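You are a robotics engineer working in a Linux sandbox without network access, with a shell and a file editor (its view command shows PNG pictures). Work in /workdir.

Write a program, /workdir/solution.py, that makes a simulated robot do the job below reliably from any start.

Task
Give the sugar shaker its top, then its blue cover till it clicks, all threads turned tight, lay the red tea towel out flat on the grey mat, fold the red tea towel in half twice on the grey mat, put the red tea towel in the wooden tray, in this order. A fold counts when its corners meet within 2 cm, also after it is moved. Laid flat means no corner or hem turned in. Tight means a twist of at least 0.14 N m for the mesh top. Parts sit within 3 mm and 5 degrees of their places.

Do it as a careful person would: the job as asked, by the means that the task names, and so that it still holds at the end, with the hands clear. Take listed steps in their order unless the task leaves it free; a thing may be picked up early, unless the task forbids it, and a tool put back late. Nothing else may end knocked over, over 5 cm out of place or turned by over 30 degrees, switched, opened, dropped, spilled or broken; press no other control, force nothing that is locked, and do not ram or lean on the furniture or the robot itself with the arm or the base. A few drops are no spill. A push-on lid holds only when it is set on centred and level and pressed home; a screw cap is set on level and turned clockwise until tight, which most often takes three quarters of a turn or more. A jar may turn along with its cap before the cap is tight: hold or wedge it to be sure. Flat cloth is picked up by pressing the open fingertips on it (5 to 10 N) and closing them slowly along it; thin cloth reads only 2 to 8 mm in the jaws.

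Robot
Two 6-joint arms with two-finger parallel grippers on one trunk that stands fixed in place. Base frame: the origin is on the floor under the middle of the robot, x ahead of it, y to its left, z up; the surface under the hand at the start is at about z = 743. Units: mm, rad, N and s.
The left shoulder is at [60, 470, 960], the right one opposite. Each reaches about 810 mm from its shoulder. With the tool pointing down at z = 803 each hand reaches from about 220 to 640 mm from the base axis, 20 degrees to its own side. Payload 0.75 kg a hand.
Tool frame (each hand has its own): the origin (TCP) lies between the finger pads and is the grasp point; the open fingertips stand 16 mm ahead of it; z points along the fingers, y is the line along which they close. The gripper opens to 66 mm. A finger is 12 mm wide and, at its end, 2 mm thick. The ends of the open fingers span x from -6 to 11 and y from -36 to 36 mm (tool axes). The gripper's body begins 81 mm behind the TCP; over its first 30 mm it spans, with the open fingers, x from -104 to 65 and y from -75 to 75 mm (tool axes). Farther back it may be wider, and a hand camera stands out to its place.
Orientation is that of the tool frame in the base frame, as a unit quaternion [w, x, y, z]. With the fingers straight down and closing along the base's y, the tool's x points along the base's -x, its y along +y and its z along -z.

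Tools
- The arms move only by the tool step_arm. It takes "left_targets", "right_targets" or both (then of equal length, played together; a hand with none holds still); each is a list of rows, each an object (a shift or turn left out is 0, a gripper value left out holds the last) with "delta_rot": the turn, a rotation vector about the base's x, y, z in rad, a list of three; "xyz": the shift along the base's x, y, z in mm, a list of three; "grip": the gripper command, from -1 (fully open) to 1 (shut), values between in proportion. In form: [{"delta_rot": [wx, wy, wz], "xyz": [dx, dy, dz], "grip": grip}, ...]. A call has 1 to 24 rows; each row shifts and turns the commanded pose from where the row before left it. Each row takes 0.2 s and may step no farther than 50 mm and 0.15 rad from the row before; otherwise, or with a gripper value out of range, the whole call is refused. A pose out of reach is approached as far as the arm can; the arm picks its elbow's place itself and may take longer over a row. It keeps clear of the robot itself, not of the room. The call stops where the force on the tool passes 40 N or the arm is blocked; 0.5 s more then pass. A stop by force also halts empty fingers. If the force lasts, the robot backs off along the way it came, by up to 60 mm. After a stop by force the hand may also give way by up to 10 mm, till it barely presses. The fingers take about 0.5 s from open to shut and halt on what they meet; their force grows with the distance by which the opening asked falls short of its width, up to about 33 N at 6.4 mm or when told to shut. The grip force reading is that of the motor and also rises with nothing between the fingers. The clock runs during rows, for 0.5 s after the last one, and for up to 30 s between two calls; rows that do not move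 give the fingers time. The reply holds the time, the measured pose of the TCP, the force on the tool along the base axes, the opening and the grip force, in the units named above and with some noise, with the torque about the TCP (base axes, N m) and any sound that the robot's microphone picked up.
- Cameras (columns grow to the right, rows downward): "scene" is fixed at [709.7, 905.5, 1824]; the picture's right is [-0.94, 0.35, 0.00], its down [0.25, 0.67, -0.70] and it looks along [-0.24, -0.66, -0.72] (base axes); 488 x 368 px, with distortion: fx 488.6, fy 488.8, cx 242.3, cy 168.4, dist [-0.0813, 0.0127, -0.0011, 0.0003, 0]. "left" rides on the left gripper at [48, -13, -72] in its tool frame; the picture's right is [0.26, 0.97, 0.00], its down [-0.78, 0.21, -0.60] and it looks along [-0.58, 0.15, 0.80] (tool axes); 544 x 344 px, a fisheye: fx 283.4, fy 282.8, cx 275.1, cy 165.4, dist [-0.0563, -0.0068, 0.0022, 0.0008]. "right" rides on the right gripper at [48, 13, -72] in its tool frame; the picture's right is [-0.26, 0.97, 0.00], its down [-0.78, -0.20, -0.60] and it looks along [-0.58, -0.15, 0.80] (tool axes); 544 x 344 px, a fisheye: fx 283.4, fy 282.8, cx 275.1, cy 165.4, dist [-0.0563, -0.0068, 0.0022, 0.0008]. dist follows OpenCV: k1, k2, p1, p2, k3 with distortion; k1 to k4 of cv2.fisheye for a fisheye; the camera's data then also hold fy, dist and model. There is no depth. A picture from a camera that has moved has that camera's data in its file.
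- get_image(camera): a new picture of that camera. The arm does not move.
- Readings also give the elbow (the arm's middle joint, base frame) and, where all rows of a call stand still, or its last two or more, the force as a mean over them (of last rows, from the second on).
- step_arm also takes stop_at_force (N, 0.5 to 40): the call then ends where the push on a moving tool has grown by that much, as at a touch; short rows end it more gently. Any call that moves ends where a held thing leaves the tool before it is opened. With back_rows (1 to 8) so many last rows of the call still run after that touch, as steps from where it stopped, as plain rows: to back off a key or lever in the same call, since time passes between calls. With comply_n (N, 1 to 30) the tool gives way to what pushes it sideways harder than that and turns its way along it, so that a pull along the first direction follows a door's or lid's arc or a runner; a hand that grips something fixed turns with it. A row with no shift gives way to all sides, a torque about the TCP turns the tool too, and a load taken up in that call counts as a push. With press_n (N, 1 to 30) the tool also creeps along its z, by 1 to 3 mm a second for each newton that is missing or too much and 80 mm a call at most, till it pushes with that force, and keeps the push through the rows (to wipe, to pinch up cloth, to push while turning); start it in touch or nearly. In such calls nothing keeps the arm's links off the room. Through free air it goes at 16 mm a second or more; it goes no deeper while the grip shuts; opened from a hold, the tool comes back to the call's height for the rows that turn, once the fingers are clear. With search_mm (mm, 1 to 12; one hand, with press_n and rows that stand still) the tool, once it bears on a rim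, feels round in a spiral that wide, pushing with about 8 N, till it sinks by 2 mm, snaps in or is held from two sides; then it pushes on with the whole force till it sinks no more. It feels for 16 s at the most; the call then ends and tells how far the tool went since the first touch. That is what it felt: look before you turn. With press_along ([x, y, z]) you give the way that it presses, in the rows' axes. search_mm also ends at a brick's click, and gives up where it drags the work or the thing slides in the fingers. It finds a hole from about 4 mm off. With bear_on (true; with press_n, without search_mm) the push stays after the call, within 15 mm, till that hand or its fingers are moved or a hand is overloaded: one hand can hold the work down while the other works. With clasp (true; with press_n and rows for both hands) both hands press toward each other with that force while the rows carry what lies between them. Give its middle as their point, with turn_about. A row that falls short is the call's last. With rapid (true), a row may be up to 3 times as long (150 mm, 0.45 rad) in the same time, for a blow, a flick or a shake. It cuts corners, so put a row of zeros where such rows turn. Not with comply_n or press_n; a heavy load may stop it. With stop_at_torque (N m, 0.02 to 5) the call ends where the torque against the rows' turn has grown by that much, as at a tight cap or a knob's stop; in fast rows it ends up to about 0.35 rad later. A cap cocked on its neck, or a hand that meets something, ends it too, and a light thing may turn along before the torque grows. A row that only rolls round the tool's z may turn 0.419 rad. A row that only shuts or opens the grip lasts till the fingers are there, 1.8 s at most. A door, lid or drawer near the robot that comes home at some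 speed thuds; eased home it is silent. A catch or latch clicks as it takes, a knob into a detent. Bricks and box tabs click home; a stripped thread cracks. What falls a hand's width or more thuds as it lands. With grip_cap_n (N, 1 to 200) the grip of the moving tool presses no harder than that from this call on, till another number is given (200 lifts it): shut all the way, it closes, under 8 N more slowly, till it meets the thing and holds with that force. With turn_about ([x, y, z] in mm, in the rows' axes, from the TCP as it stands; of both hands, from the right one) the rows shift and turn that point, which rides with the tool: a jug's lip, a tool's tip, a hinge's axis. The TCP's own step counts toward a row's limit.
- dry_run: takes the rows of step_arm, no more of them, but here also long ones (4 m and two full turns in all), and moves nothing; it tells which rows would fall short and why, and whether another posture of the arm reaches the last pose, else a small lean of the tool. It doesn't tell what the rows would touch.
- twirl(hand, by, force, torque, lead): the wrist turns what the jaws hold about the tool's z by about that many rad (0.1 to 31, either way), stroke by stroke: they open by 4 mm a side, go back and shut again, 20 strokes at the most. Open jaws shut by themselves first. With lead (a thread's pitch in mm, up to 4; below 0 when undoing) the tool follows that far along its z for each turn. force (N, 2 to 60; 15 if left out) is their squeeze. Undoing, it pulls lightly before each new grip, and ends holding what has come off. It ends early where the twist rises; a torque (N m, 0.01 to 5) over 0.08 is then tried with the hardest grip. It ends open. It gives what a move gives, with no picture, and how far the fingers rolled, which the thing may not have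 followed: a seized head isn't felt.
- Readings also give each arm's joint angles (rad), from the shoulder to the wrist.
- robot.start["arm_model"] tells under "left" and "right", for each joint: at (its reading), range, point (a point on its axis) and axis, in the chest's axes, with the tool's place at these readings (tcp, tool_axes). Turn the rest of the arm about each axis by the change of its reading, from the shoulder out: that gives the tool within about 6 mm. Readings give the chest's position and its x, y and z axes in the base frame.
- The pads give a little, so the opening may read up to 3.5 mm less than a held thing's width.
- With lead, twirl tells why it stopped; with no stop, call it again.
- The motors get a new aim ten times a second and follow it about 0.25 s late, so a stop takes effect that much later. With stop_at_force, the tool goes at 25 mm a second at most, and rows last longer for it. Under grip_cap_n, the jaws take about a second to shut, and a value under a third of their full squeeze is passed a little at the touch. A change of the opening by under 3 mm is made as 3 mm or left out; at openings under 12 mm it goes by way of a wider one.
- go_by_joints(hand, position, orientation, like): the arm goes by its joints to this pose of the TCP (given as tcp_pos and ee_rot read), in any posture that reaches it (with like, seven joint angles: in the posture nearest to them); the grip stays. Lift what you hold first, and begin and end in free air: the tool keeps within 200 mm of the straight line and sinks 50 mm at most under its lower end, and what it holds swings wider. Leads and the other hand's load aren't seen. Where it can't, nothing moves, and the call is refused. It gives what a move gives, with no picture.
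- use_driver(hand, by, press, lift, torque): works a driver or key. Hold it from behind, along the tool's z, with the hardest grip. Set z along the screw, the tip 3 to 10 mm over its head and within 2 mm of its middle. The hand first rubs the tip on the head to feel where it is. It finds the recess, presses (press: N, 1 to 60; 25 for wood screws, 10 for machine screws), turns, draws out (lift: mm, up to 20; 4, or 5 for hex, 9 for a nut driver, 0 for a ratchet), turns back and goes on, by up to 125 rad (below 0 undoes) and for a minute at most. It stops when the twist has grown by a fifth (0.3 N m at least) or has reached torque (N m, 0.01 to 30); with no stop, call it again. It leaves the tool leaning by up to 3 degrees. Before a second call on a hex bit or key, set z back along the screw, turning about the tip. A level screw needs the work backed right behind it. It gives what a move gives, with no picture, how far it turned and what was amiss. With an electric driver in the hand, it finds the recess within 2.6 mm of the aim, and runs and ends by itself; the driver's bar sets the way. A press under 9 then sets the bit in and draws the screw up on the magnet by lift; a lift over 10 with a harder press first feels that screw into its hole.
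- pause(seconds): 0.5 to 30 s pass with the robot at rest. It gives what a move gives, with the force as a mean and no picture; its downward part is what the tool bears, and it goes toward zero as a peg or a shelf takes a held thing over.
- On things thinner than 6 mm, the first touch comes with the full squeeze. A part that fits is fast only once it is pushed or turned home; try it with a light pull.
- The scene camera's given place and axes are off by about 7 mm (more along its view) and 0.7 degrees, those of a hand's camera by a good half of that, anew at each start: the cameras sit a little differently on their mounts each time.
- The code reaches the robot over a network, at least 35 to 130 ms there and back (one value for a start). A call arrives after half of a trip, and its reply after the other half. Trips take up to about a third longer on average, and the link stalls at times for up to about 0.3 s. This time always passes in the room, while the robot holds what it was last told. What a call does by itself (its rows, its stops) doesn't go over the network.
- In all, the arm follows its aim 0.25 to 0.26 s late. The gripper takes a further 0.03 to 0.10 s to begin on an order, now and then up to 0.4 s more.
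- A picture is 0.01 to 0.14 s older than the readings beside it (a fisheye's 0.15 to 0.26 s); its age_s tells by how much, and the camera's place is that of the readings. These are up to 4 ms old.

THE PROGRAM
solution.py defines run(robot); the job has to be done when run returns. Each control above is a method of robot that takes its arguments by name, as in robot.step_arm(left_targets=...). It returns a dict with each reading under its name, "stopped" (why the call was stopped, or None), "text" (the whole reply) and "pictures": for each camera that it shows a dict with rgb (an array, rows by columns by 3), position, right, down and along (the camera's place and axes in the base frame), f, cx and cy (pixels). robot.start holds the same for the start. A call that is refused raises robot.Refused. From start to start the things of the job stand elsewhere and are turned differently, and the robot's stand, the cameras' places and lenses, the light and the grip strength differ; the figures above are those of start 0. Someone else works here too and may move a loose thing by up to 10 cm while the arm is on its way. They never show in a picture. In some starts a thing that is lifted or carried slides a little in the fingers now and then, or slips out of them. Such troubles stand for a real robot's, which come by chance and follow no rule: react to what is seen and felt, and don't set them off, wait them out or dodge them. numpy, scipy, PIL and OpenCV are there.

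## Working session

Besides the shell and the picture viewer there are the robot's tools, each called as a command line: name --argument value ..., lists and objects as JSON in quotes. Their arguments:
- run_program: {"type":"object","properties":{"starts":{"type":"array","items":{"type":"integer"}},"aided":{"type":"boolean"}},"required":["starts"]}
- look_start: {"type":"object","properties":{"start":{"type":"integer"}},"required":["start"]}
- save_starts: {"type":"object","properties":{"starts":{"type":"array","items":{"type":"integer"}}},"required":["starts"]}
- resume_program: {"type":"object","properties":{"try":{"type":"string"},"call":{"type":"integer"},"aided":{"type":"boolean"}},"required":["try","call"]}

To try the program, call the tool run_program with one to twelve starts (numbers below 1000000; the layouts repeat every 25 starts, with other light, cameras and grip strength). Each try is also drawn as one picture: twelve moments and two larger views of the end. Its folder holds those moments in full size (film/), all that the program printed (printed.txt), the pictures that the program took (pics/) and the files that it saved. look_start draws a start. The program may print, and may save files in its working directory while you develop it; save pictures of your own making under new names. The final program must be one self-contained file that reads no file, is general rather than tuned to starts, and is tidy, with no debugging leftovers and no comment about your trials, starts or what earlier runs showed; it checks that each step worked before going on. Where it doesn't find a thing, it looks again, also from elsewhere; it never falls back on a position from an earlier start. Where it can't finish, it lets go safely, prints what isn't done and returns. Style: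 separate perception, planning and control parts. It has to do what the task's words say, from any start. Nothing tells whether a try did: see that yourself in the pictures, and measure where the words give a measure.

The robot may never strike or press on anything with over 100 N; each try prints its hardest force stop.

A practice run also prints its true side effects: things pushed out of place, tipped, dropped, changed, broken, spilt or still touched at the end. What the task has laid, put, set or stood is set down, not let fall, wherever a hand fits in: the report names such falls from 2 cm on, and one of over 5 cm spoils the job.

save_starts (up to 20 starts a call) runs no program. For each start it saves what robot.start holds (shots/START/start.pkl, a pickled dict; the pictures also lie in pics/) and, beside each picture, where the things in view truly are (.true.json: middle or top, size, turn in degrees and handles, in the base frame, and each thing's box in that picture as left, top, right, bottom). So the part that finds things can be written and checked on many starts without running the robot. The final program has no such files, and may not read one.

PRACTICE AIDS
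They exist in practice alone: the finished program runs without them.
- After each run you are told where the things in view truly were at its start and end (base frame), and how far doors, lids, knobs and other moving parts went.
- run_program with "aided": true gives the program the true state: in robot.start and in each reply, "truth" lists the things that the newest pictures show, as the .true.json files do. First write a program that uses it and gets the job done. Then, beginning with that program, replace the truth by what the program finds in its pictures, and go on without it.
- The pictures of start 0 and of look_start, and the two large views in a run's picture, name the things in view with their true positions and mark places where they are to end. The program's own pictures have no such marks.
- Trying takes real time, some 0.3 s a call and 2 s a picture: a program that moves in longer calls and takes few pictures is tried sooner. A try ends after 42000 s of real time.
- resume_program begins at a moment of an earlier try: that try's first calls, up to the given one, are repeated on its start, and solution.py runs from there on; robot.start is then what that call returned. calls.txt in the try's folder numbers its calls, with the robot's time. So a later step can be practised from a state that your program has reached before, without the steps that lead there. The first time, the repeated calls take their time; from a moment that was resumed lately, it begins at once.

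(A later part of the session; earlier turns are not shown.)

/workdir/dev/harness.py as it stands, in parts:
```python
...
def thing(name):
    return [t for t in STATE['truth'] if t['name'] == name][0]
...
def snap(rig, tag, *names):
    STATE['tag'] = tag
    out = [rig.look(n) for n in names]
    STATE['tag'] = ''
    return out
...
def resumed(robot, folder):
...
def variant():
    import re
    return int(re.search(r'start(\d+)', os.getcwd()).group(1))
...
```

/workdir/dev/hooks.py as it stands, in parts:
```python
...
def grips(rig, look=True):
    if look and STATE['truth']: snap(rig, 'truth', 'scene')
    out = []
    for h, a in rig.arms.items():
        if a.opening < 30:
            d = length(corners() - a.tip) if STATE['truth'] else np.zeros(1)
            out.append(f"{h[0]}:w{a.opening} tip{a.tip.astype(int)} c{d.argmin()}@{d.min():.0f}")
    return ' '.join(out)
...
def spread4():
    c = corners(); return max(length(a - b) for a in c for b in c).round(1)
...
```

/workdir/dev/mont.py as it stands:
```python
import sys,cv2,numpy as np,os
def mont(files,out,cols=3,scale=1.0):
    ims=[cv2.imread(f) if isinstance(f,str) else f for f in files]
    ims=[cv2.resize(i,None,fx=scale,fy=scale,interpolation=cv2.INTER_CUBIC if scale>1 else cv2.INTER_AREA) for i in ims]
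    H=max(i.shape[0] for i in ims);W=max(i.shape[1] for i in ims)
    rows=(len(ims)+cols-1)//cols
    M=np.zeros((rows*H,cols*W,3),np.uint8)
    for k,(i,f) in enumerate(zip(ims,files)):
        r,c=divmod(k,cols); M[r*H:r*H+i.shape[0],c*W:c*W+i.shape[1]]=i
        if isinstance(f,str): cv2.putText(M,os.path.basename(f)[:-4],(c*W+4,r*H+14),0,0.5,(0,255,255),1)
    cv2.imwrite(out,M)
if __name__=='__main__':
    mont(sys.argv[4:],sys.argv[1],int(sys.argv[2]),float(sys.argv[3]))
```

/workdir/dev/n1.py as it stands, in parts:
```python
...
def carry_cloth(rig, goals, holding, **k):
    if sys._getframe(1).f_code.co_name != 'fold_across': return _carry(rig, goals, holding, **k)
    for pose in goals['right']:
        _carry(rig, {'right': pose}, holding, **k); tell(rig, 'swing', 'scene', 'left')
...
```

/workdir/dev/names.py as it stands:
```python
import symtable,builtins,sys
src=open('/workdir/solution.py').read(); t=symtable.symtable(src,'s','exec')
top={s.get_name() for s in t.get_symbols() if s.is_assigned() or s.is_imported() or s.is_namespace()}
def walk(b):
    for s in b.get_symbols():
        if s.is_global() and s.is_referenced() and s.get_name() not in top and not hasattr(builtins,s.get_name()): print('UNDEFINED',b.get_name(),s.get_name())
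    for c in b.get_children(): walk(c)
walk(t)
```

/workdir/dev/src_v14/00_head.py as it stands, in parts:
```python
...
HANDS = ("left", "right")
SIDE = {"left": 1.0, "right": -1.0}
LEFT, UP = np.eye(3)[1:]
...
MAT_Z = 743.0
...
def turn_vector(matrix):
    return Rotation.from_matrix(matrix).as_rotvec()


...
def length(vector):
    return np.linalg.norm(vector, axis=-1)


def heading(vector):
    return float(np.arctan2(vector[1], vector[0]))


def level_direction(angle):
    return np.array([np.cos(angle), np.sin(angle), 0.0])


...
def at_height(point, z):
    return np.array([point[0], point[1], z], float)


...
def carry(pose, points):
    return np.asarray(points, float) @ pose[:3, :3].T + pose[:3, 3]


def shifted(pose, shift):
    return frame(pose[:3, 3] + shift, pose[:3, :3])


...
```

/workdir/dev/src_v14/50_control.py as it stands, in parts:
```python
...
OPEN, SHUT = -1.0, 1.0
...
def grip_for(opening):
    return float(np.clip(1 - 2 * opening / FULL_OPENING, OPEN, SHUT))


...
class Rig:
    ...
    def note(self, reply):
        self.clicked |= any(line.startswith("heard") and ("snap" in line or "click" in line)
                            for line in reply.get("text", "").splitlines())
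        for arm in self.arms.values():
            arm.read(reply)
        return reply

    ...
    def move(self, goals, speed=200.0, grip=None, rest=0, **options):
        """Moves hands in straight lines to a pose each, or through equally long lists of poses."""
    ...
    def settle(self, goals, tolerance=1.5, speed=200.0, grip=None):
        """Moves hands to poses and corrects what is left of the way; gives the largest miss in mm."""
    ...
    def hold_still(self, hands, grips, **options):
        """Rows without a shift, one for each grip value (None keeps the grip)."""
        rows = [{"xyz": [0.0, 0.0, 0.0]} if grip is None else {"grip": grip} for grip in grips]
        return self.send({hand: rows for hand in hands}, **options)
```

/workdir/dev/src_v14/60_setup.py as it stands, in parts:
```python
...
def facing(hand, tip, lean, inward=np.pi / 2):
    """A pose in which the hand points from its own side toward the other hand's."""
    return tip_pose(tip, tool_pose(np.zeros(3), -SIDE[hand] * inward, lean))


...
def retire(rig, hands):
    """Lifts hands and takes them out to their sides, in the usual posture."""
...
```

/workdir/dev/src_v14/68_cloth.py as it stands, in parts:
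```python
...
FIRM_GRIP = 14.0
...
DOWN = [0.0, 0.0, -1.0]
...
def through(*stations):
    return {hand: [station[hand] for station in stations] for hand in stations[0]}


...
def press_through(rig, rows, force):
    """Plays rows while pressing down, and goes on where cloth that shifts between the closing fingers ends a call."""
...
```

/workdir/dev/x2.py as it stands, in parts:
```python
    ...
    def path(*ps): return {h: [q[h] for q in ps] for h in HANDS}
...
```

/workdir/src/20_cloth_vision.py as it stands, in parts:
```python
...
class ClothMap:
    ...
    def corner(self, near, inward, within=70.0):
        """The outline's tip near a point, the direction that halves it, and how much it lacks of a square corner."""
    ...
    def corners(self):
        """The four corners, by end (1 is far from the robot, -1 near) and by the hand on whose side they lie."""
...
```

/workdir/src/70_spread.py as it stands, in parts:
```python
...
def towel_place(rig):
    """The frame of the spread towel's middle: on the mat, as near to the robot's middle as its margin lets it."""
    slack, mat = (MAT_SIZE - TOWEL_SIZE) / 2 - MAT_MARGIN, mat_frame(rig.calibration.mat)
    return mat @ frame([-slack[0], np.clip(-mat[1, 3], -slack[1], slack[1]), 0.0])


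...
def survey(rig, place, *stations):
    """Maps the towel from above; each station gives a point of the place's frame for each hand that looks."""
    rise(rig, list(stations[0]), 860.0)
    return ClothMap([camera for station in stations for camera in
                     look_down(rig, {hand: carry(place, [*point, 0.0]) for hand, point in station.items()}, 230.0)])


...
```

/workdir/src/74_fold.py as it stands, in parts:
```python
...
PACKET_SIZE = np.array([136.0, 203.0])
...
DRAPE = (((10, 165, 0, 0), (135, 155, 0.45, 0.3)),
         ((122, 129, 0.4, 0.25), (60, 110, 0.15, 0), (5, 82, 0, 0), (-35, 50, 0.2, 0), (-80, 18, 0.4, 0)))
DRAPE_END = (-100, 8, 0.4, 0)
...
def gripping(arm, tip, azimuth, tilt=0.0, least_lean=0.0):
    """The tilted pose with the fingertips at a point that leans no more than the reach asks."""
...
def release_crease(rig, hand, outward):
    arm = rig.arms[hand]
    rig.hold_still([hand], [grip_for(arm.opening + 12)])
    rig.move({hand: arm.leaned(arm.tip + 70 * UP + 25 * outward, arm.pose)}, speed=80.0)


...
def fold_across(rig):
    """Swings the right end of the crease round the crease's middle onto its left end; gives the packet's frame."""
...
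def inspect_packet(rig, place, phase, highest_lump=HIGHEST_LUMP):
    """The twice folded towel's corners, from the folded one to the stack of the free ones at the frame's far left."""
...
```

```bash
cd /workdir/dev; cat n1.py v62.py v64.py lib.py build.sh; grep 'look ' ../runs/087_start245/log.txt | cut -c1-60 | tr '\n' ';'
```

```text
LIMIT = 1e9
_carry = carry_cloth
def carry_cloth(rig, goals, holding, **k):
    if sys._getframe(1).f_code.co_name != 'fold_across': return _carry(rig, goals, holding, **k)
    for pose in goals['right']:
        _carry(rig, {'right': pose}, holding, **k); tell(rig, 'swing', 'scene', 'left')
def experiment(robot):
    rig = resumed(robot, '086_start%d' % variant())
    fold_across(rig); tell(rig, 'end')
from lib import *
ims=[]
for a in sys.argv[3:]:
    run,idx=a.split(':'); L=looks(run)
    for i in map(int,idx.split(',')):
        ims.append(label(bgr(L[i]['cam'].rgb),f"{run} {i} {L[i]['tag']}"))
mont(ims,'/workdir/view/a.png',int(sys.argv[1]),float(sys.argv[2]))
from lib import *
L=looks(sys.argv[1]); ims=[]
for l in L:
    if l['name']!='scene':
        ims.append(label(bgr(l['cam'].rgb)[0:260,110:460].copy(),f"{l['name']} {l['tag']}"))
mont(ims,'/workdir/view/a.png',5,float(sys.argv[2]))
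import glob,os
_src=''.join(open(f).read() for f in sorted(glob.glob('/workdir/src/[0-8]*.py')))
exec(compile(_src,'lib','exec'))
import pickle,json,time,sys
from mont import mont
np.set_printoptions(precision=2,suppress=True,linewidth=200)
def bgr(a): return np.clip(a[...,::-1],0,255).astype(np.uint8).copy()
def looks(run):
    L=pickle.load(open(f'/workdir/runs/{run}/looks.pkl','rb'))
    for l in L:
        c=Camera.__new__(Camera); c.__dict__.update(l['cam'])
        if c.rgb.ndim<3: c.rgb=cv2.imdecode(c.rgb,1)[...,::-1]; c.clear=cv2.imdecode(c.clear,0)
        c.rgb=c.rgb.astype(np.float32); c.clear=c.clear.astype(np.float32); l['cam']=c
        l['T']={t['name']:t for t in l['truth'] or []}
        if 'red tea towel' in l['T'] and 'grey mat' in l['T']:
            m=l['T']['grey mat']; true=frame(m['top'],turn(np.radians(m['yaw']+90)*UP)); l['to_cal']=mat_frame(l['mat'])@inverse(true)
            l['corners']=carry(l['to_cal'],np.array(l['T']['red tea towel']['own_corners']))
    return L
def label(im,t):
    cv2.putText(im,t,(4,14),0,0.5,(0,0,0),3); cv2.putText(im,t,(4,14),0,0.5,(0,255,255),1); return im
#!/bin/bash
cd /workdir
if [ -z "$1" ]; then cat src/*.py > solution.py; else cat src/[0-8]*.py dev/harness.py $(for n in "$@"; do echo dev/$n.py; done) > solution.py; fi
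python3 dev/names.py && date
[5 445s] look 0 left pin_end can [708, -288, 781] y-81 t0 | ;[11 452s] look 1 left pin can [708, -288, 781] y-81 t0 | top;[14 455s] look 2 scene swing can [708, -288, 781] y-81 t0 | ;[15 455s] look 3 left swing can [708, -288, 781] y-81 t0 | t;[18 457s] look 4 scene swing can [708, -288, 781] y-81 t0 | ;[19 457s] look 5 left swing can [708, -288, 781] y-81 t0 | t;[22 460s] look 6 scene swing can [708, -288, 781] y-81 t0 | ;[23 460s] look 7 left swing can [708, -288, 781] y-81 t0 | t;[26 463s] look 8 scene swing can [708, -288, 781] y-81 t0 | ;[27 463s] look 9 left swing can [708, -288, 781] y-81 t0 | t;[30 465s] look 10 scene swing can [708, -288, 781] y-81 t0 |;[31 465s] look 11 left swing can [708, -288, 781] y-81 t0 | ;[34 468s] look 12 scene swing can [708, -288, 781] y-81 t0 |;[35 468s] look 13 left swing can [708, -288, 781] y-81 t0 | ;[38 471s] look 14 scene swing can [708, -288, 781] y-81 t0 |;[39 471s] look 15 left swing can [708, -288, 781] y-81 t0 | ;[42 473s] look 16 scene swing can [708, -288, 781] y-81 t0 |;[43 473s] look 17 left swing can [708, -288, 781] y-81 t0 | ;[46 475s] look 18 scene swing can [708, -288, 781] y-81 t0 |;[47 475s] look 19 left swing can [708, -288, 781] y-81 t0 | ;[60 495s] look 20 scene end can [708, -288, 781] y-81 t0 | t;
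```

```bash
cd /workdir/dev; rm -f ../view/a.png; python3 v62.py 3 1.0 087_start245:3,5,7,9,11,13,15,17,19; grep '>> swing\|>> end' ../runs/087_start245/log.txt | cut -c1-220
```

```text
[15 455s] >> swing [[425, -326, 741], [432, -325, 743], [459, 86, 746], [455, 86, 744]] top 816.0 open 0.48 l:w0.0 tip[427  73 750] c3@31 r:w2.2 tip[ 330 -293  804] c0@119
[19 457s] >> swing [[320, -269, 751], [334, -274, 750], [459, 86, 746], [455, 86, 744]] top 889.0 open 0.37 l:w0.0 tip[427  73 750] c3@31 r:w2.2 tip[ 335 -249  877] c0@129
[23 460s] >> swing [[358, -271, 765], [400, -267, 767], [459, 86, 746], [455, 86, 744]] top 895.0 open 0.36 l:w0.0 tip[427  73 750] c3@31 r:w2.2 tip[ 380 -226  883] c1@125
[27 463s] >> swing [[419, -229, 753], [437, -220, 752], [459, 86, 746], [455, 86, 744]] top 884.0 open 0.34 l:w0.0 tip[427  73 750] c3@31 r:w2.2 tip[ 431 -181  871] c1@126
[31 465s] >> swing [[494, -181, 744], [500, -162, 744], [459, 86, 746], [455, 86, 744]] top 857.0 open 0.35 l:w0.0 tip[427  73 750] c3@31 r:w2.2 tip[ 469 -111  845] c1@117
[35 468s] >> swing [[537, -55, 744], [516, -71, 744], [459, 86, 746], [455, 86, 744]] top 827.0 open 0.35 l:w0.0 tip[427  73 750] c3@31 r:w2.2 tip[451  -3 816] c2@114
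[39 471s] >> swing [[517, 6, 744], [502, -15, 744], [459, 86, 746], [455, 86, 744]] top 804.0 open 0.32 l:w0.0 tip[427  73 750] c3@31 r:w2.2 tip[407  41 794] c3@83
[43 473s] >> swing [[492, 52, 744], [483, 25, 744], [459, 86, 746], [455, 86, 744]] top 797.0 open 0.28 l:w0.0 tip[427  73 750] c3@31 r:w2.2 tip[376  69 787] c3@91
[47 475s] >> swing [[455, 69, 755], [456, 53, 747], [459, 86, 746], [455, 86, 744]] top 783.0 open 0.25 l:w0.0 tip[427  73 750] c0@28 r:w2.2 tip[336  81 773] c0@121
[60 495s] >> end [[455, 85, 747], [455, 56, 747], [457, 88, 745], [454, 87, 744]] top 763.0 open 0.26 l:w0.0 tip[350 595 995] c2@576 r:w14.0 tip[312  89 820] c0@161
```

View /workdir/view/a.png

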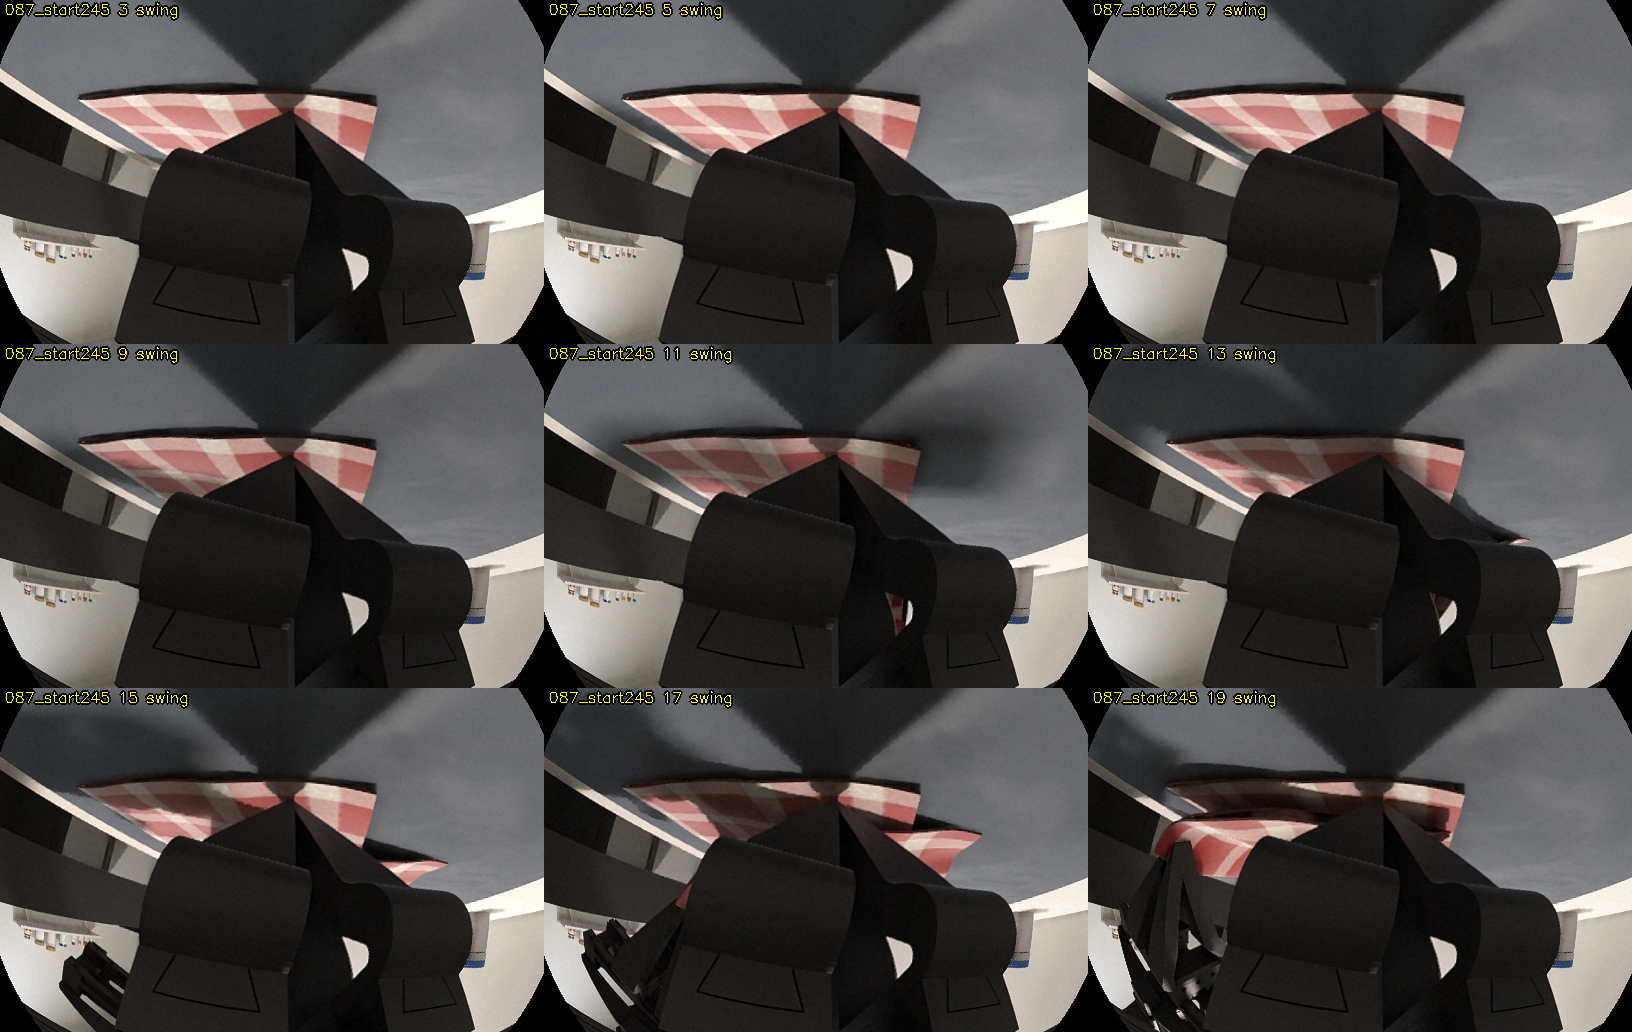

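```bash
cd /workdir; cp -r src dev/src_v15; cat > dev/n6.py <<'EOF'
LIMIT = 1e9
def rel4(rig, tag, *cams):
    snap(rig, tag, *(cams or ('scene',))); c = corners()
    note('>> REL', tag, c[3].round().astype(int).tolist(), (c[:3] - c[3]).round().astype(int).tolist(), 'spread', spread4(), 'top', thing('red tea towel')['top_z'], grips(rig, False))
def shovel(rig, edges, lean=0.0):
    shares = np.linspace(0, 1, 11)
    openings, poses = 44.0 - 40.0 * shares, {}
    for hand, (tip, inward, sign) in edges.items():
        poses[hand] = []
        for share, opening in zip(shares, openings):
            pose = gripping(rig.arms[hand], at_height(tip, MAT_Z + 1) + (37 * share - 5) * inward, heading(inward) - sign * np.pi / 2, sign * (0.2 + 0.3 * share ** 2), lean)
            poses[hand].append(shifted(pose, sign * opening / 2 * pose[:3, 1]))
    def first(z): return {hand: shifted(part[0], z * UP) for hand, part in poses.items()}
    rig.move(first(50), grip=grip_for(openings[0]))
    rig.settle(first(20), tolerance=2.0, speed=120.0)
    rig.move(first(0), speed=60.0)
    rig.hold_still(list(poses), [None] * 3, press_n=6.0, press_along=DOWN)
    rel4(rig, 'down', *poses)
    rows = {hand: [{"xyz": (after - before)[:3, 3].tolist(), "delta_rot": turn_vector(after[:3, :3] @ before[:3, :3].T).tolist(),
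             "grip": grip_for(opening)} for before, after, opening in zip(part, part[1:], openings[1:])] + [{"xyz": [0.0, 0.0, 0.0], "grip": SHUT}] * 2 for hand, part in poses.items()}
    press_through(rig, rows, 6.0)
    rig.hold_still(list(poses), [None, None])
    rel4(rig, 'shut', *poses)
def packet_tips(rig, place):
    whole = survey(rig, place, {"right": (0, 60)}, {"right": (0, -60)})
    cs_ = sorted(whole.corners().values(), key=lambda corner: corner.tip @ place[:2, :2] @ PACKET_SIZE)
    return np.array([corner.tip for corner in cs_])
def redrape(rig, tips):
    place = towel_place(rig)
    along = level_direction(heading(tips[2] - tips[0])); across = np.cross(along, UP)
    rig.move({hand: facing(hand, at_height(tips[0 if hand == 'right' else 2], 900) + SIDE[hand] * 40 * LEFT, 0.5) for hand in HANDS})
    shovel(rig, {'right': (tips[0] + 20 * along[:2], across, -1), 'left': (tips[2] - 15 * along[:2], across, 1)}, 0.45)
    span = length(rig.arms["left"].tip - rig.arms["right"].tip)
    shift = (rig.arms["left"].tip + rig.arms["right"].tip)[1] / 2 - place[1, 3]
    def station(x, height, *tilts):
        return {hand: gripping(rig.arms[hand], carry(place, [x, shift + SIDE[hand] * span / 2, height]),
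                               heading(-SIDE[hand] * place[:3, 1]), SIDE[hand] * tilts[0], 0.45) for hand in HANDS}
    hanging_up, laying = ([station(*point) for point in leg] for leg in DRAPE)
    carry_cloth(rig, through(station(-70, 70, 0.3), *hanging_up), HANDS, speed=120.0, rest=3)
    rel4(rig, 'hang', 'scene', *HANDS)
    carry_cloth(rig, through(*laying), HANDS, speed=100.0)
    rig.settle(station(*DRAPE_END), speed=80.0, tolerance=3.0)
    rel4(rig, 'laid', 'scene', *HANDS)
    for hand in HANDS: release_crease(rig, hand, -place[:3, 0])
    retire(rig, ['left'])
    rel4(rig, 'free')
def verdict(rig, place):
    try: inspect_packet(rig, place, np.zeros(2)); note('>> VERDICT ok')
    except Failure as e: note('>> VERDICT', e)
_lump = lump_height
def lump_height(*a):
    r = _lump(*a); note('>> LUMP', round(r, 1)); return r
WIDEST_STACK = 99
def experiment(robot):
    rig = resumed(robot, '086_start%d' % variant())
    place = fold_across(rig); rel4(rig, 'folded'); verdict(rig, place)
    for k in range(2):
        redrape(rig, packet_tips(rig, place)); verdict(rig, place)
EOF
dev/build.sh n6
```

```text
UNDEFINED rel4 corners
UNDEFINED rel4 spread4
UNDEFINED rel4 grips
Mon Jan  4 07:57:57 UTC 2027
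```

resume_program --try "086_start245" --call 305 --aided true

```text
start 245: the program ran to its end; ended at 478 s after 23 calls; force stops 0; side effects: none; picture: runs/091_start245/film.png
truly, at the start (base frame, mm): shaker can middle [713.0, -286.0, 781.0], turned -63.0 degrees; mesh top middle [676.0, -445.0, 750.0], turned -63.0 degrees; blue cover middle [566.0, 233.0, 746.0], turned -100.0 degrees; red tea towel middle [428.0, 341.0, 762.0], its own corners [[390.0, 315.0, 742.0], [424.0, 227.0, 741.0], [496.0, 242.0, 770.0], [512.0, 443.0, 741.0]], 26% lying open; grey mat top [443.0, -60.0, 743.0], turned -90.0 degrees; linen tray top [418.0, -440.0, 745.0], turned -91.0 degrees; tea towel middle [68.0, 948.0, 913.0], its own corners [[-46.0, 781.0, 911.0], [-41.0, 783.0, 913.0], [-42.0, 790.0, 914.0], [-42.0, 794.0, 916.0]], 26% lying open; wooden tray middle [418.0, -440.0, 752.0], turned -91.0 degrees
truly, at the end (base frame, mm): shaker can middle [708.0, -288.0, 781.0], turned -81.0 degrees; mesh top middle [708.0, -288.0, 822.0], turned 117.0 degrees; blue cover middle [708.0, -288.0, 832.0], turned 179.0 degrees; red tea towel middle [378.0, 2.0, 748.0], its own corners [[443.0, 96.0, 748.0], [442.0, 59.0, 747.0], [440.0, 103.0, 746.0], [438.0, 101.0, 744.0]], 27% lying open; grey mat top [443.0, -60.0, 743.0], turned -90.0 degrees; linen tray top [418.0, -440.0, 745.0], turned -91.0 degrees; tea towel middle [68.0, 948.0, 913.0], its own corners [[-46.0, 781.0, 911.0], [-41.0, 783.0, 913.0], [-42.0, 790.0, 914.0], [-42.0, 794.0, 916.0]], 26% lying open
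EXC NameError("name 'corners' is not defined")
```

```bash
cd /workdir; grep -n "def corners\|def spread4\|def grips" dev/*.py | head; sed -n '/^RIG = /,$p' dev/harness.py | head -3; tail -3 dev/harness.py; dev/build.sh hooks n6
```

```text
dev/clean_070.py:535:    def corners(self):
dev/clothx.py:11:def corners():
dev/f4.py:1:def spread4(): 
dev/hooks.py:1:def corners():
dev/hooks.py:14:def grips(rig, look=True):
dev/hooks.py:33:def spread4():
dev/k9.py:8:    def corners(s): return s.c
RIG = []
def to_cal(points):
    m = thing('grey mat'); true = frame(m['top'], turn(np.radians(m['yaw'] + 90) * UP))
_init = Rig.__init__
def _kept(self, robot): _init(self, robot); RIG.append(self)
Rig.__init__ = _kept
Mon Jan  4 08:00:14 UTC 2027
```

resume_program --try "086_start245" --call 305 --aided true

```text
start 245: the program ran to its end; ended at 619 s after 130 calls; force stops 0; side effects: none; picture: runs/092_start245/film.png
truly, at the start (base frame, mm): shaker can middle [713.0, -286.0, 781.0], turned -63.0 degrees; mesh top middle [676.0, -445.0, 750.0], turned -63.0 degrees; blue cover middle [566.0, 233.0, 746.0], turned -100.0 degrees; red tea towel middle [428.0, 341.0, 762.0], its own corners [[390.0, 315.0, 742.0], [424.0, 227.0, 741.0], [496.0, 242.0, 770.0], [512.0, 443.0, 741.0]], 26% lying open; grey mat top [443.0, -60.0, 743.0], turned -90.0 degrees; linen tray top [418.0, -440.0, 745.0], turned -91.0 degrees; tea towel middle [68.0, 948.0, 913.0], its own corners [[-46.0, 781.0, 911.0], [-41.0, 783.0, 913.0], [-42.0, 790.0, 914.0], [-42.0, 794.0, 916.0]], 26% lying open; wooden tray middle [418.0, -440.0, 752.0], turned -91.0 degrees
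truly, at the end (base frame, mm): shaker can middle [708.0, -288.0, 781.0], turned -81.0 degrees; mesh top middle [708.0, -288.0, 822.0], turned 117.0 degrees; blue cover middle [708.0, -288.0, 832.0], turned 179.0 degrees; red tea towel middle [380.0, 0.0, 749.0], its own corners [[462.0, 70.0, 747.0], [459.0, 52.0, 748.0], [473.0, 76.0, 746.0], [471.0, 76.0, 744.0]], 26% lying open; grey mat top [443.0, -60.0, 743.0], turned -90.0 degrees; linen tray top [418.0, -440.0, 745.0], turned -91.0 degrees; wooden tray middle [418.0, -440.0, 752.0], turned -91.0 degrees
```

```bash
cd /workdir; grep '>>\|Error\|Failure' runs/092*/log.txt | cut -c1-260
```

```text
[23 478s] >> REL folded [449, 94, 744] [[3, -8, 3], [3, -37, 3], [2, 1, 2]] spread 38.0 top 764.0 l:w0.0 tip[351 596 995] c2@569 r:w14.0 tip[307  85 814] c3@158
[30 487s] >> LUMP 5.6
[30 487s] >> VERDICT the folded towel bulges as over a corner that is turned in
[44 501s] >> REL down [449, 94, 744] [[3, -8, 3], [3, -37, 3], [2, 1, 2]] spread 38.0 top 764.0 
[50 510s] >> REL shut [458, 93, 744] [[0, -4, 3], [1, -33, 3], [2, 1, 2]] spread 34.0 top 773.0 l:w5.4 tip[347  95 747] c3@111 r:w3.2 tip[348 -78 755] c1@177
[54 512s] >> REL hang [458, 93, 744] [[0, -4, 3], [1, -33, 3], [2, 1, 2]] spread 34.0 top 771.0 l:w5.4 tip[347  95 747] c3@111 r:w3.2 tip[348 -84 753] c1@182
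[63 519s] >> REL laid [452, 94, 744] [[-6, -2, 3], [-6, -26, 3], [2, 1, 2]] spread 28.2 top 767.0 l:w4.0 tip[335 105 750] c0@111 r:w3.6 tip[331 -76 753] c1@186
[72 535s] >> REL free [452, 93, 744] [[-6, -3, 3], [-5, -26, 4], [2, 1, 2]] spread 28.0 top 777.0 l:w15.8 tip[ 351  595 1001] c2@572 r:w15.5 tip[305 -76 820] c1@215
[82 556s] >> LUMP 5.6
[82 556s] >> VERDICT the folded towel bulges as over a corner that is turned in
[96 570s] >> REL down [452, 93, 744] [[-6, -2, 3], [-5, -26, 3], [2, 1, 2]] spread 27.9 top 777.0 
[101 575s] >> REL shut [479, 79, 744] [[-6, -4, 3], [-9, -25, 4], [2, 1, 2]] spread 28.3 top 780.0 l:w11.2 tip[351  95 749] c0@123 r:w11.9 tip[350 -60 751] c1@166
[105 576s] >> REL hang [480, 78, 744] [[-5, -7, 3], [-9, -25, 4], [2, 1, 2]] spread 28.3 top 805.0 l:w11.2 tip[351  95 749] c0@126 r:w11.5 tip[351 -61 775] c1@168
[114 589s] >> REL laid [479, 72, 744] [[-8, -8, 3], [-11, -25, 4], [2, 0, 2]] spread 28.2 top 783.0 l:w11.9 tip[328  89 753] c0@145 r:w11.5 tip[331 -58 754] c1@172
[123 610s] >> REL free [479, 69, 744] [[-9, -6, 3], [-12, -24, 4], [2, 0, 2]] spread 27.9 top 781.0 l:w23.8 tip[ 351  595 1001] c2@600 r:w23.8 tip[306 -55 825] c1@204
[130 619s] >> LUMP 4.7
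[130 619s] >> VERDICT the folded towel bulges as over a corner that is turned in
```

```bash
cd /workdir; sed -n '/^\[44 /,/^\[65 /p' runs/092*/log.txt | cut -c1-330 | grep -v ' look '; grep ' look ' runs/092*/log.txt | awk '{print $4,$5,$6}' | tr '\n' ';'; cd dev; rm -f ../view/a.png; python3 v62.py 4 0.75 092_start245:9,10,12,13,15,16,18,19,21,22,3,4
```

```text
[44 501s] >> REL down [449, 94, 744] [[3, -8, 3], [3, -37, 3], [2, 1, 2]] spread 38.0 top 764.0 
[45 504s]    . step_arm {'press_n': 6.0, 'press_along': [0.0, 0.0, -1.0]} [12, 12] 11.5s l p[329.8, 94.2, 761.0] F[2.5, -1.2, 1.1] M[-0.07, 0.14, -0.06] w11.5 g0.0 r p[336.5, -83.3, 764.4] F[-3.4, -2.4, 3.7] M[0.04, -0.14, -0.12] w12.2 g2.0 right hand out of reach, approached as far as the arm can: row 8 (row 8: the arm can't ta
[46 507s]    . step_arm {'press_n': 6.0, 'press_along': [0.0, 0.0, -1.0]} [3, 3] 9.6s l p[329.7, 94.5, 760.7] F[0.7, 0.3, 4.8] M[-0.13, 0.06, -0.06] w5.4 g10.5 r p[340.3, -80.6, 767.1] F[1.2, -1.3, 1.2] M[-0.07, 0.14, 0.09] w4.7 g0.3 left hand out of reach, approached as far as the arm can: row 1 (row 1: the arm can't take that 
[47 509s]    . step_arm  [2, 2] 5.2s l p[329.7, 94.5, 760.7] F[0.6, 0.5, 4.3] M[-0.16, 0.08, -0.11] w5.4 g10.4 r p[339.4, -80.1, 767.1] F[0.1, -0.5, 2.4] M[-0.06, 0.16, -0.04] w2.5 g27.0 
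[48 510s]    . pause {'seconds': 0.5} [] 2.7s l p[329.7, 94.5, 760.7] F[0.1, -0.6, 4.4] M[-0.14, 0.06, -0.05] w5.4 g9.9 r p[339.4, -80.2, 767.1] F[-0.2, -0.7, 1.8] M[-0.04, 0.09, 0.05] w3.2 g0.0 
[50 510s] >> REL shut [458, 93, 744] [[0, -4, 3], [1, -33, 3], [2, 1, 2]] spread 34.0 top 773.0 l:w5.4 tip[347  95 747] c3@111 r:w3.2 tip[348 -78 755] c1@177
[51 512s]    . step_arm  [17, 17] 5.4s l p[329.8, 94.3, 760.9] F[1.8, -1.9, 1.5] M[-0.13, 0.02, -0.13] w5.4 g10.1 r p[339.0, -85.0, 766.0] F[-0.3, 2.6, -1.6] M[0.02, -0.24, -0.07] w3.2 g0.7 left hand out of reach, approached as far as the arm can: row 1 (row 1: the arm can't take that pose from this posture; short by 43.0 mm and
[54 512s] >> REL hang [458, 93, 744] [[0, -4, 3], [1, -33, 3], [2, 1, 2]] spread 34.0 top 771.0 l:w5.4 tip[347  95 747] c3@111 r:w3.2 tip[348 -84 753] c1@182
[55 513s]    . step_arm  [24, 24] 4.4s l p[351.4, 91.6, 776.7] F[0.3, -1.6, -2.0] M[-0.11, 0.12, -0.1] w4.0 g0.6 r p[358.2, -79.0, 788.3] F[-0.8, 1.8, -1.7] M[-0.03, -0.15, -0.08] w3.2 g0.5 stopped in row 3 (left hand): the held thing left the tool; the commanded pose is now the measured one STOP:stopped in row 3 (left hand): th
[56 514s]    . step_arm  [2, 2] 3.3s l p[337.9, 106.0, 770.3] F[3.4, -4.4, -4.8] M[-0.08, 0.16, -0.08] w4.0 g0.4 r p[342.5, -75.9, 778.0] F[0.3, -0.8, 0.9] M[0.02, 0.01, 0.08] w3.2 g0.3 
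[57 516s]    . step_arm  [4, 4] 4.8s l p[325.7, 107.1, 765.7] F[0.8, 0.1, 0.3] M[-0.03, 0.16, -0.04] w4.0 g0.1 r p[321.7, -77.8, 765.3] F[1.3, 0.5, 1.8] M[0.02, 0.17, 0.05] w3.6 g1.3 left hand out of reach, approached as far as the arm can: row 2 (row 2: the arm can't take that pose from this posture; short by 9.0 mm and 0.0 rad
[58 517s]    . step_arm  [4] 3.6s l p[318.5, 106.6, 762.5] F[0.5, -0.2, 0.7] M[-0.06, 0.19, -0.07] w4.0 g0.1 left hand out of reach, approached as far as the arm can: row 2 (row 2: the arm can't take that pose from this posture; short by 4.0 mm and 0.0 rad) 
[59 518s]    . step_arm  [3] 2.9s l p[318.1, 106.3, 762.1] F[0.9, 0.5, 1.0] M[0.0, 0.16, -0.02] w4.0 g0.5 left hand out of reach, approached as far as the arm can: row 1 (row 1: the arm can't take that pose from this posture; short by 4.0 mm and 0.017 rad) 
[60 519s]    . step_arm  [3] 4.2s l p[317.5, 105.8, 761.8] F[1.3, 0.0, 0.4] M[-0.03, 0.17, -0.03] w4.0 g0.5 
[63 519s] >> REL laid [452, 94, 744] [[-6, -2, 3], [-6, -26, 3], [2, 1, 2]] spread 28.2 top 767.0 l:w4.0 tip[335 105 750] c0@111 r:w3.6 tip[331 -76 753] c1@186
[64 520s]    . step_arm  [1] 3.6s l p[317.4, 106.0, 761.4] F[0.1, 0.2, -0.1] M[0.05, -0.02, -0.03] w15.8 g0.1 
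[65 522s]    . step_arm  [5] 5.2s l p[301.1, 101.2, 833.8] F[3.3, -1.3, -3.6] M[-0.17, 0.03, -0.08] w15.8 g0.0 
0 left pin_end;1 scene folded;2 right survey;3 right survey;4 left inspect_packet;5 right survey;6 right survey;7 right down;8 left down;9 right shut;10 left shut;11 scene hang;12 left hang;13 right hang;14 scene laid;15 left laid;16 right laid;17 scene free;18 right survey;19 right survey;20 left inspect_packet;21 right survey;22 right survey;23 right down;24 left down;25 right shut;26 left shut;27 scene hang;28 left hang;29 right hang;30 scene laid;31 left laid;32 right laid;33 scene free;34 right survey;35 right survey;36 left inspect_packet;
```

View /workdir/view/a.png

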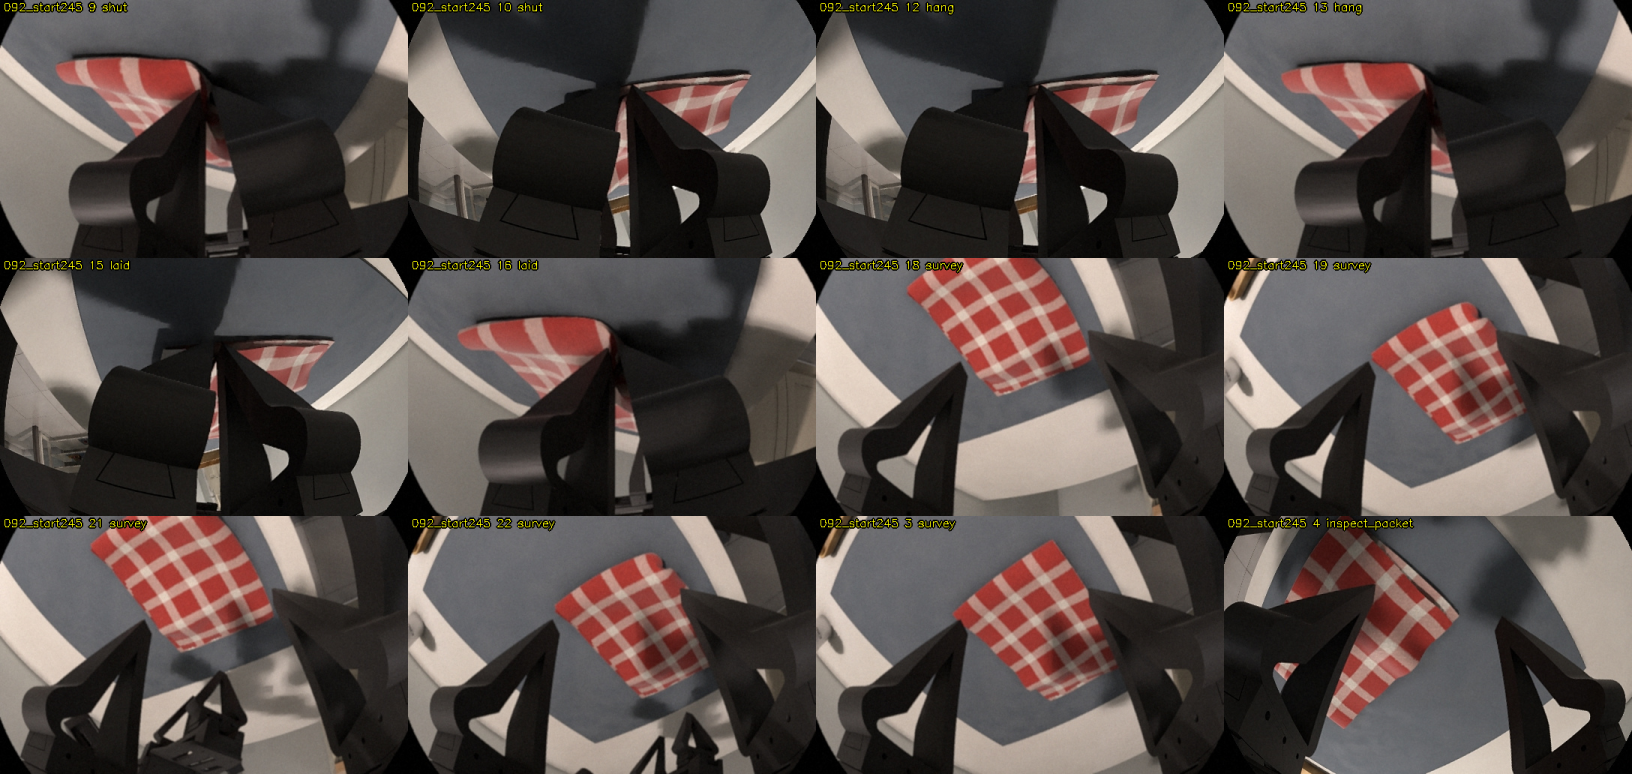

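```bash
cd /workdir; grep 'out of reach' runs/092*/log.txt | head -4 | sed 's/.* g[0-9.]* \(left\|right\) hand out/\1 hand out/' | cut -c1-900
```

```text
left hand out of reach, approached as far as the arm can: row 4 (row 4: joint 6 at its end (1 is at the shoulder); short by 1.0 mm and 0.262 rad) 
left hand out of reach, approached as far as the arm can: row 21 (row 21: joint 6 at its end (1 is at the shoulder); short by 2.0 mm and 0.14 rad) 
left hand out of reach, approached as far as the arm can: row 1 (row 1: joint 6 at its end (1 is at the shoulder); short by 2.0 mm and 0.14 rad) 
right hand out of reach, approached as far as the arm can: row 8 (row 8: the arm can't take that pose from this posture; short by 1.0 mm and 0.035 rad) stopped in row 9 (right hand): the held thing left the tool; the commanded pose is now the measured one STOP:stopped in row 9 (right hand): the held thing left the tool; the commanded pose is now the measured one
```

```bash
cd /workdir; python3 - <<'EOF'
import sys; sys.path.insert(0,'dev'); from ed import sub
f='dev/n6.py'
sub(f,"openings, poses = 44.0 - 40.0 * shares, {}","openings, poses = 36.0 - 32.0 * shares, {}")
sub(f,"(37 * share - 5)","(30 * share - 7)")
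sub(f,"across, 1)}, 0.45)","across, 1)}, 0.75)")
sub(f,"SIDE[hand] * tilts[0], 0.45)","SIDE[hand] * tilts[0], 0.75)")
sub(f,"* 40 * LEFT, 0.5)","* 40 * LEFT, 0.75)")
sub(f,"""    rel4(rig, 'down', *poses)
""","")
sub(f,"""    rel4(rig, 'shut', *poses)
""","""    for arm in [rig.arms[hand] for hand in poses] * 2:
        if arm.squeeze < FIRM_GRIP:
            rig.hold_still([arm.hand], [grip_for(arm.opening + 4), SHUT, None])
    rel4(rig, 'shut', *poses)
""")
sub(f,"place = fold_across(rig); rel4(rig, 'folded'); verdict(rig, place)","place = fold_across(rig); rel4(rig, 'folded')")
EOF
dev/build.sh hooks n6
```

```text
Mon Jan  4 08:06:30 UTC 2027
```

resume_program --try "086_start245" --call 305 --aided true

```text
start 245: the program ran to its end; ended at 487 s after 29 calls; force stops 0; side effects: none; picture: runs/093_start245/film.png
truly, at the start (base frame, mm): shaker can middle [713.0, -286.0, 781.0], turned -63.0 degrees; mesh top middle [676.0, -445.0, 750.0], turned -63.0 degrees; blue cover middle [566.0, 233.0, 746.0], turned -100.0 degrees; red tea towel middle [428.0, 341.0, 762.0], its own corners [[390.0, 315.0, 742.0], [424.0, 227.0, 741.0], [496.0, 242.0, 770.0], [512.0, 443.0, 741.0]], 26% lying open; grey mat top [443.0, -60.0, 743.0], turned -90.0 degrees; linen tray top [418.0, -440.0, 745.0], turned -91.0 degrees; tea towel middle [68.0, 948.0, 913.0], its own corners [[-46.0, 781.0, 911.0], [-41.0, 783.0, 913.0], [-42.0, 790.0, 914.0], [-42.0, 794.0, 916.0]], 26% lying open; wooden tray middle [418.0, -440.0, 752.0], turned -91.0 degrees
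truly, at the end (base frame, mm): shaker can middle [708.0, -288.0, 781.0], turned -81.0 degrees; mesh top middle [708.0, -288.0, 822.0], turned 117.0 degrees; blue cover middle [708.0, -288.0, 832.0], turned 179.0 degrees; red tea towel middle [378.0, 2.0, 747.0], its own corners [[443.0, 94.0, 748.0], [443.0, 66.0, 746.0], [439.0, 103.0, 746.0], [437.0, 102.0, 744.0]], 27% lying open; grey mat top [443.0, -60.0, 743.0], turned -90.0 degrees; linen tray top [418.0, -440.0, 745.0], turned -91.0 degrees; wooden tray middle [418.0, -440.0, 752.0], turned -91.0 degrees
EXC Failure('the towel lies out of reach')
```

```bash
cd /workdir; grep '>>\|Error\|Failure' runs/093*/log.txt | cut -c1-260; grep -c 'posture' runs/093*/log.txt; grep ' look ' runs/093*/log.txt | awk '{print $4,$5,$6}' | tr '\n' ';'
```

```text
[23 478s] >> REL folded [445, 96, 744] [[6, -8, 4], [6, -36, 2], [2, 1, 2]] spread 37.2 top 763.0 l:w0.0 tip[351 596 997] c2@568 r:w14.0 tip[308  86 816] c3@155
    raise Failure("the towel lies out of reach")
<run_path>.Failure: the towel lies out of reach
0
0 left pin_end;1 scene folded;2 right survey;3 right survey;
```

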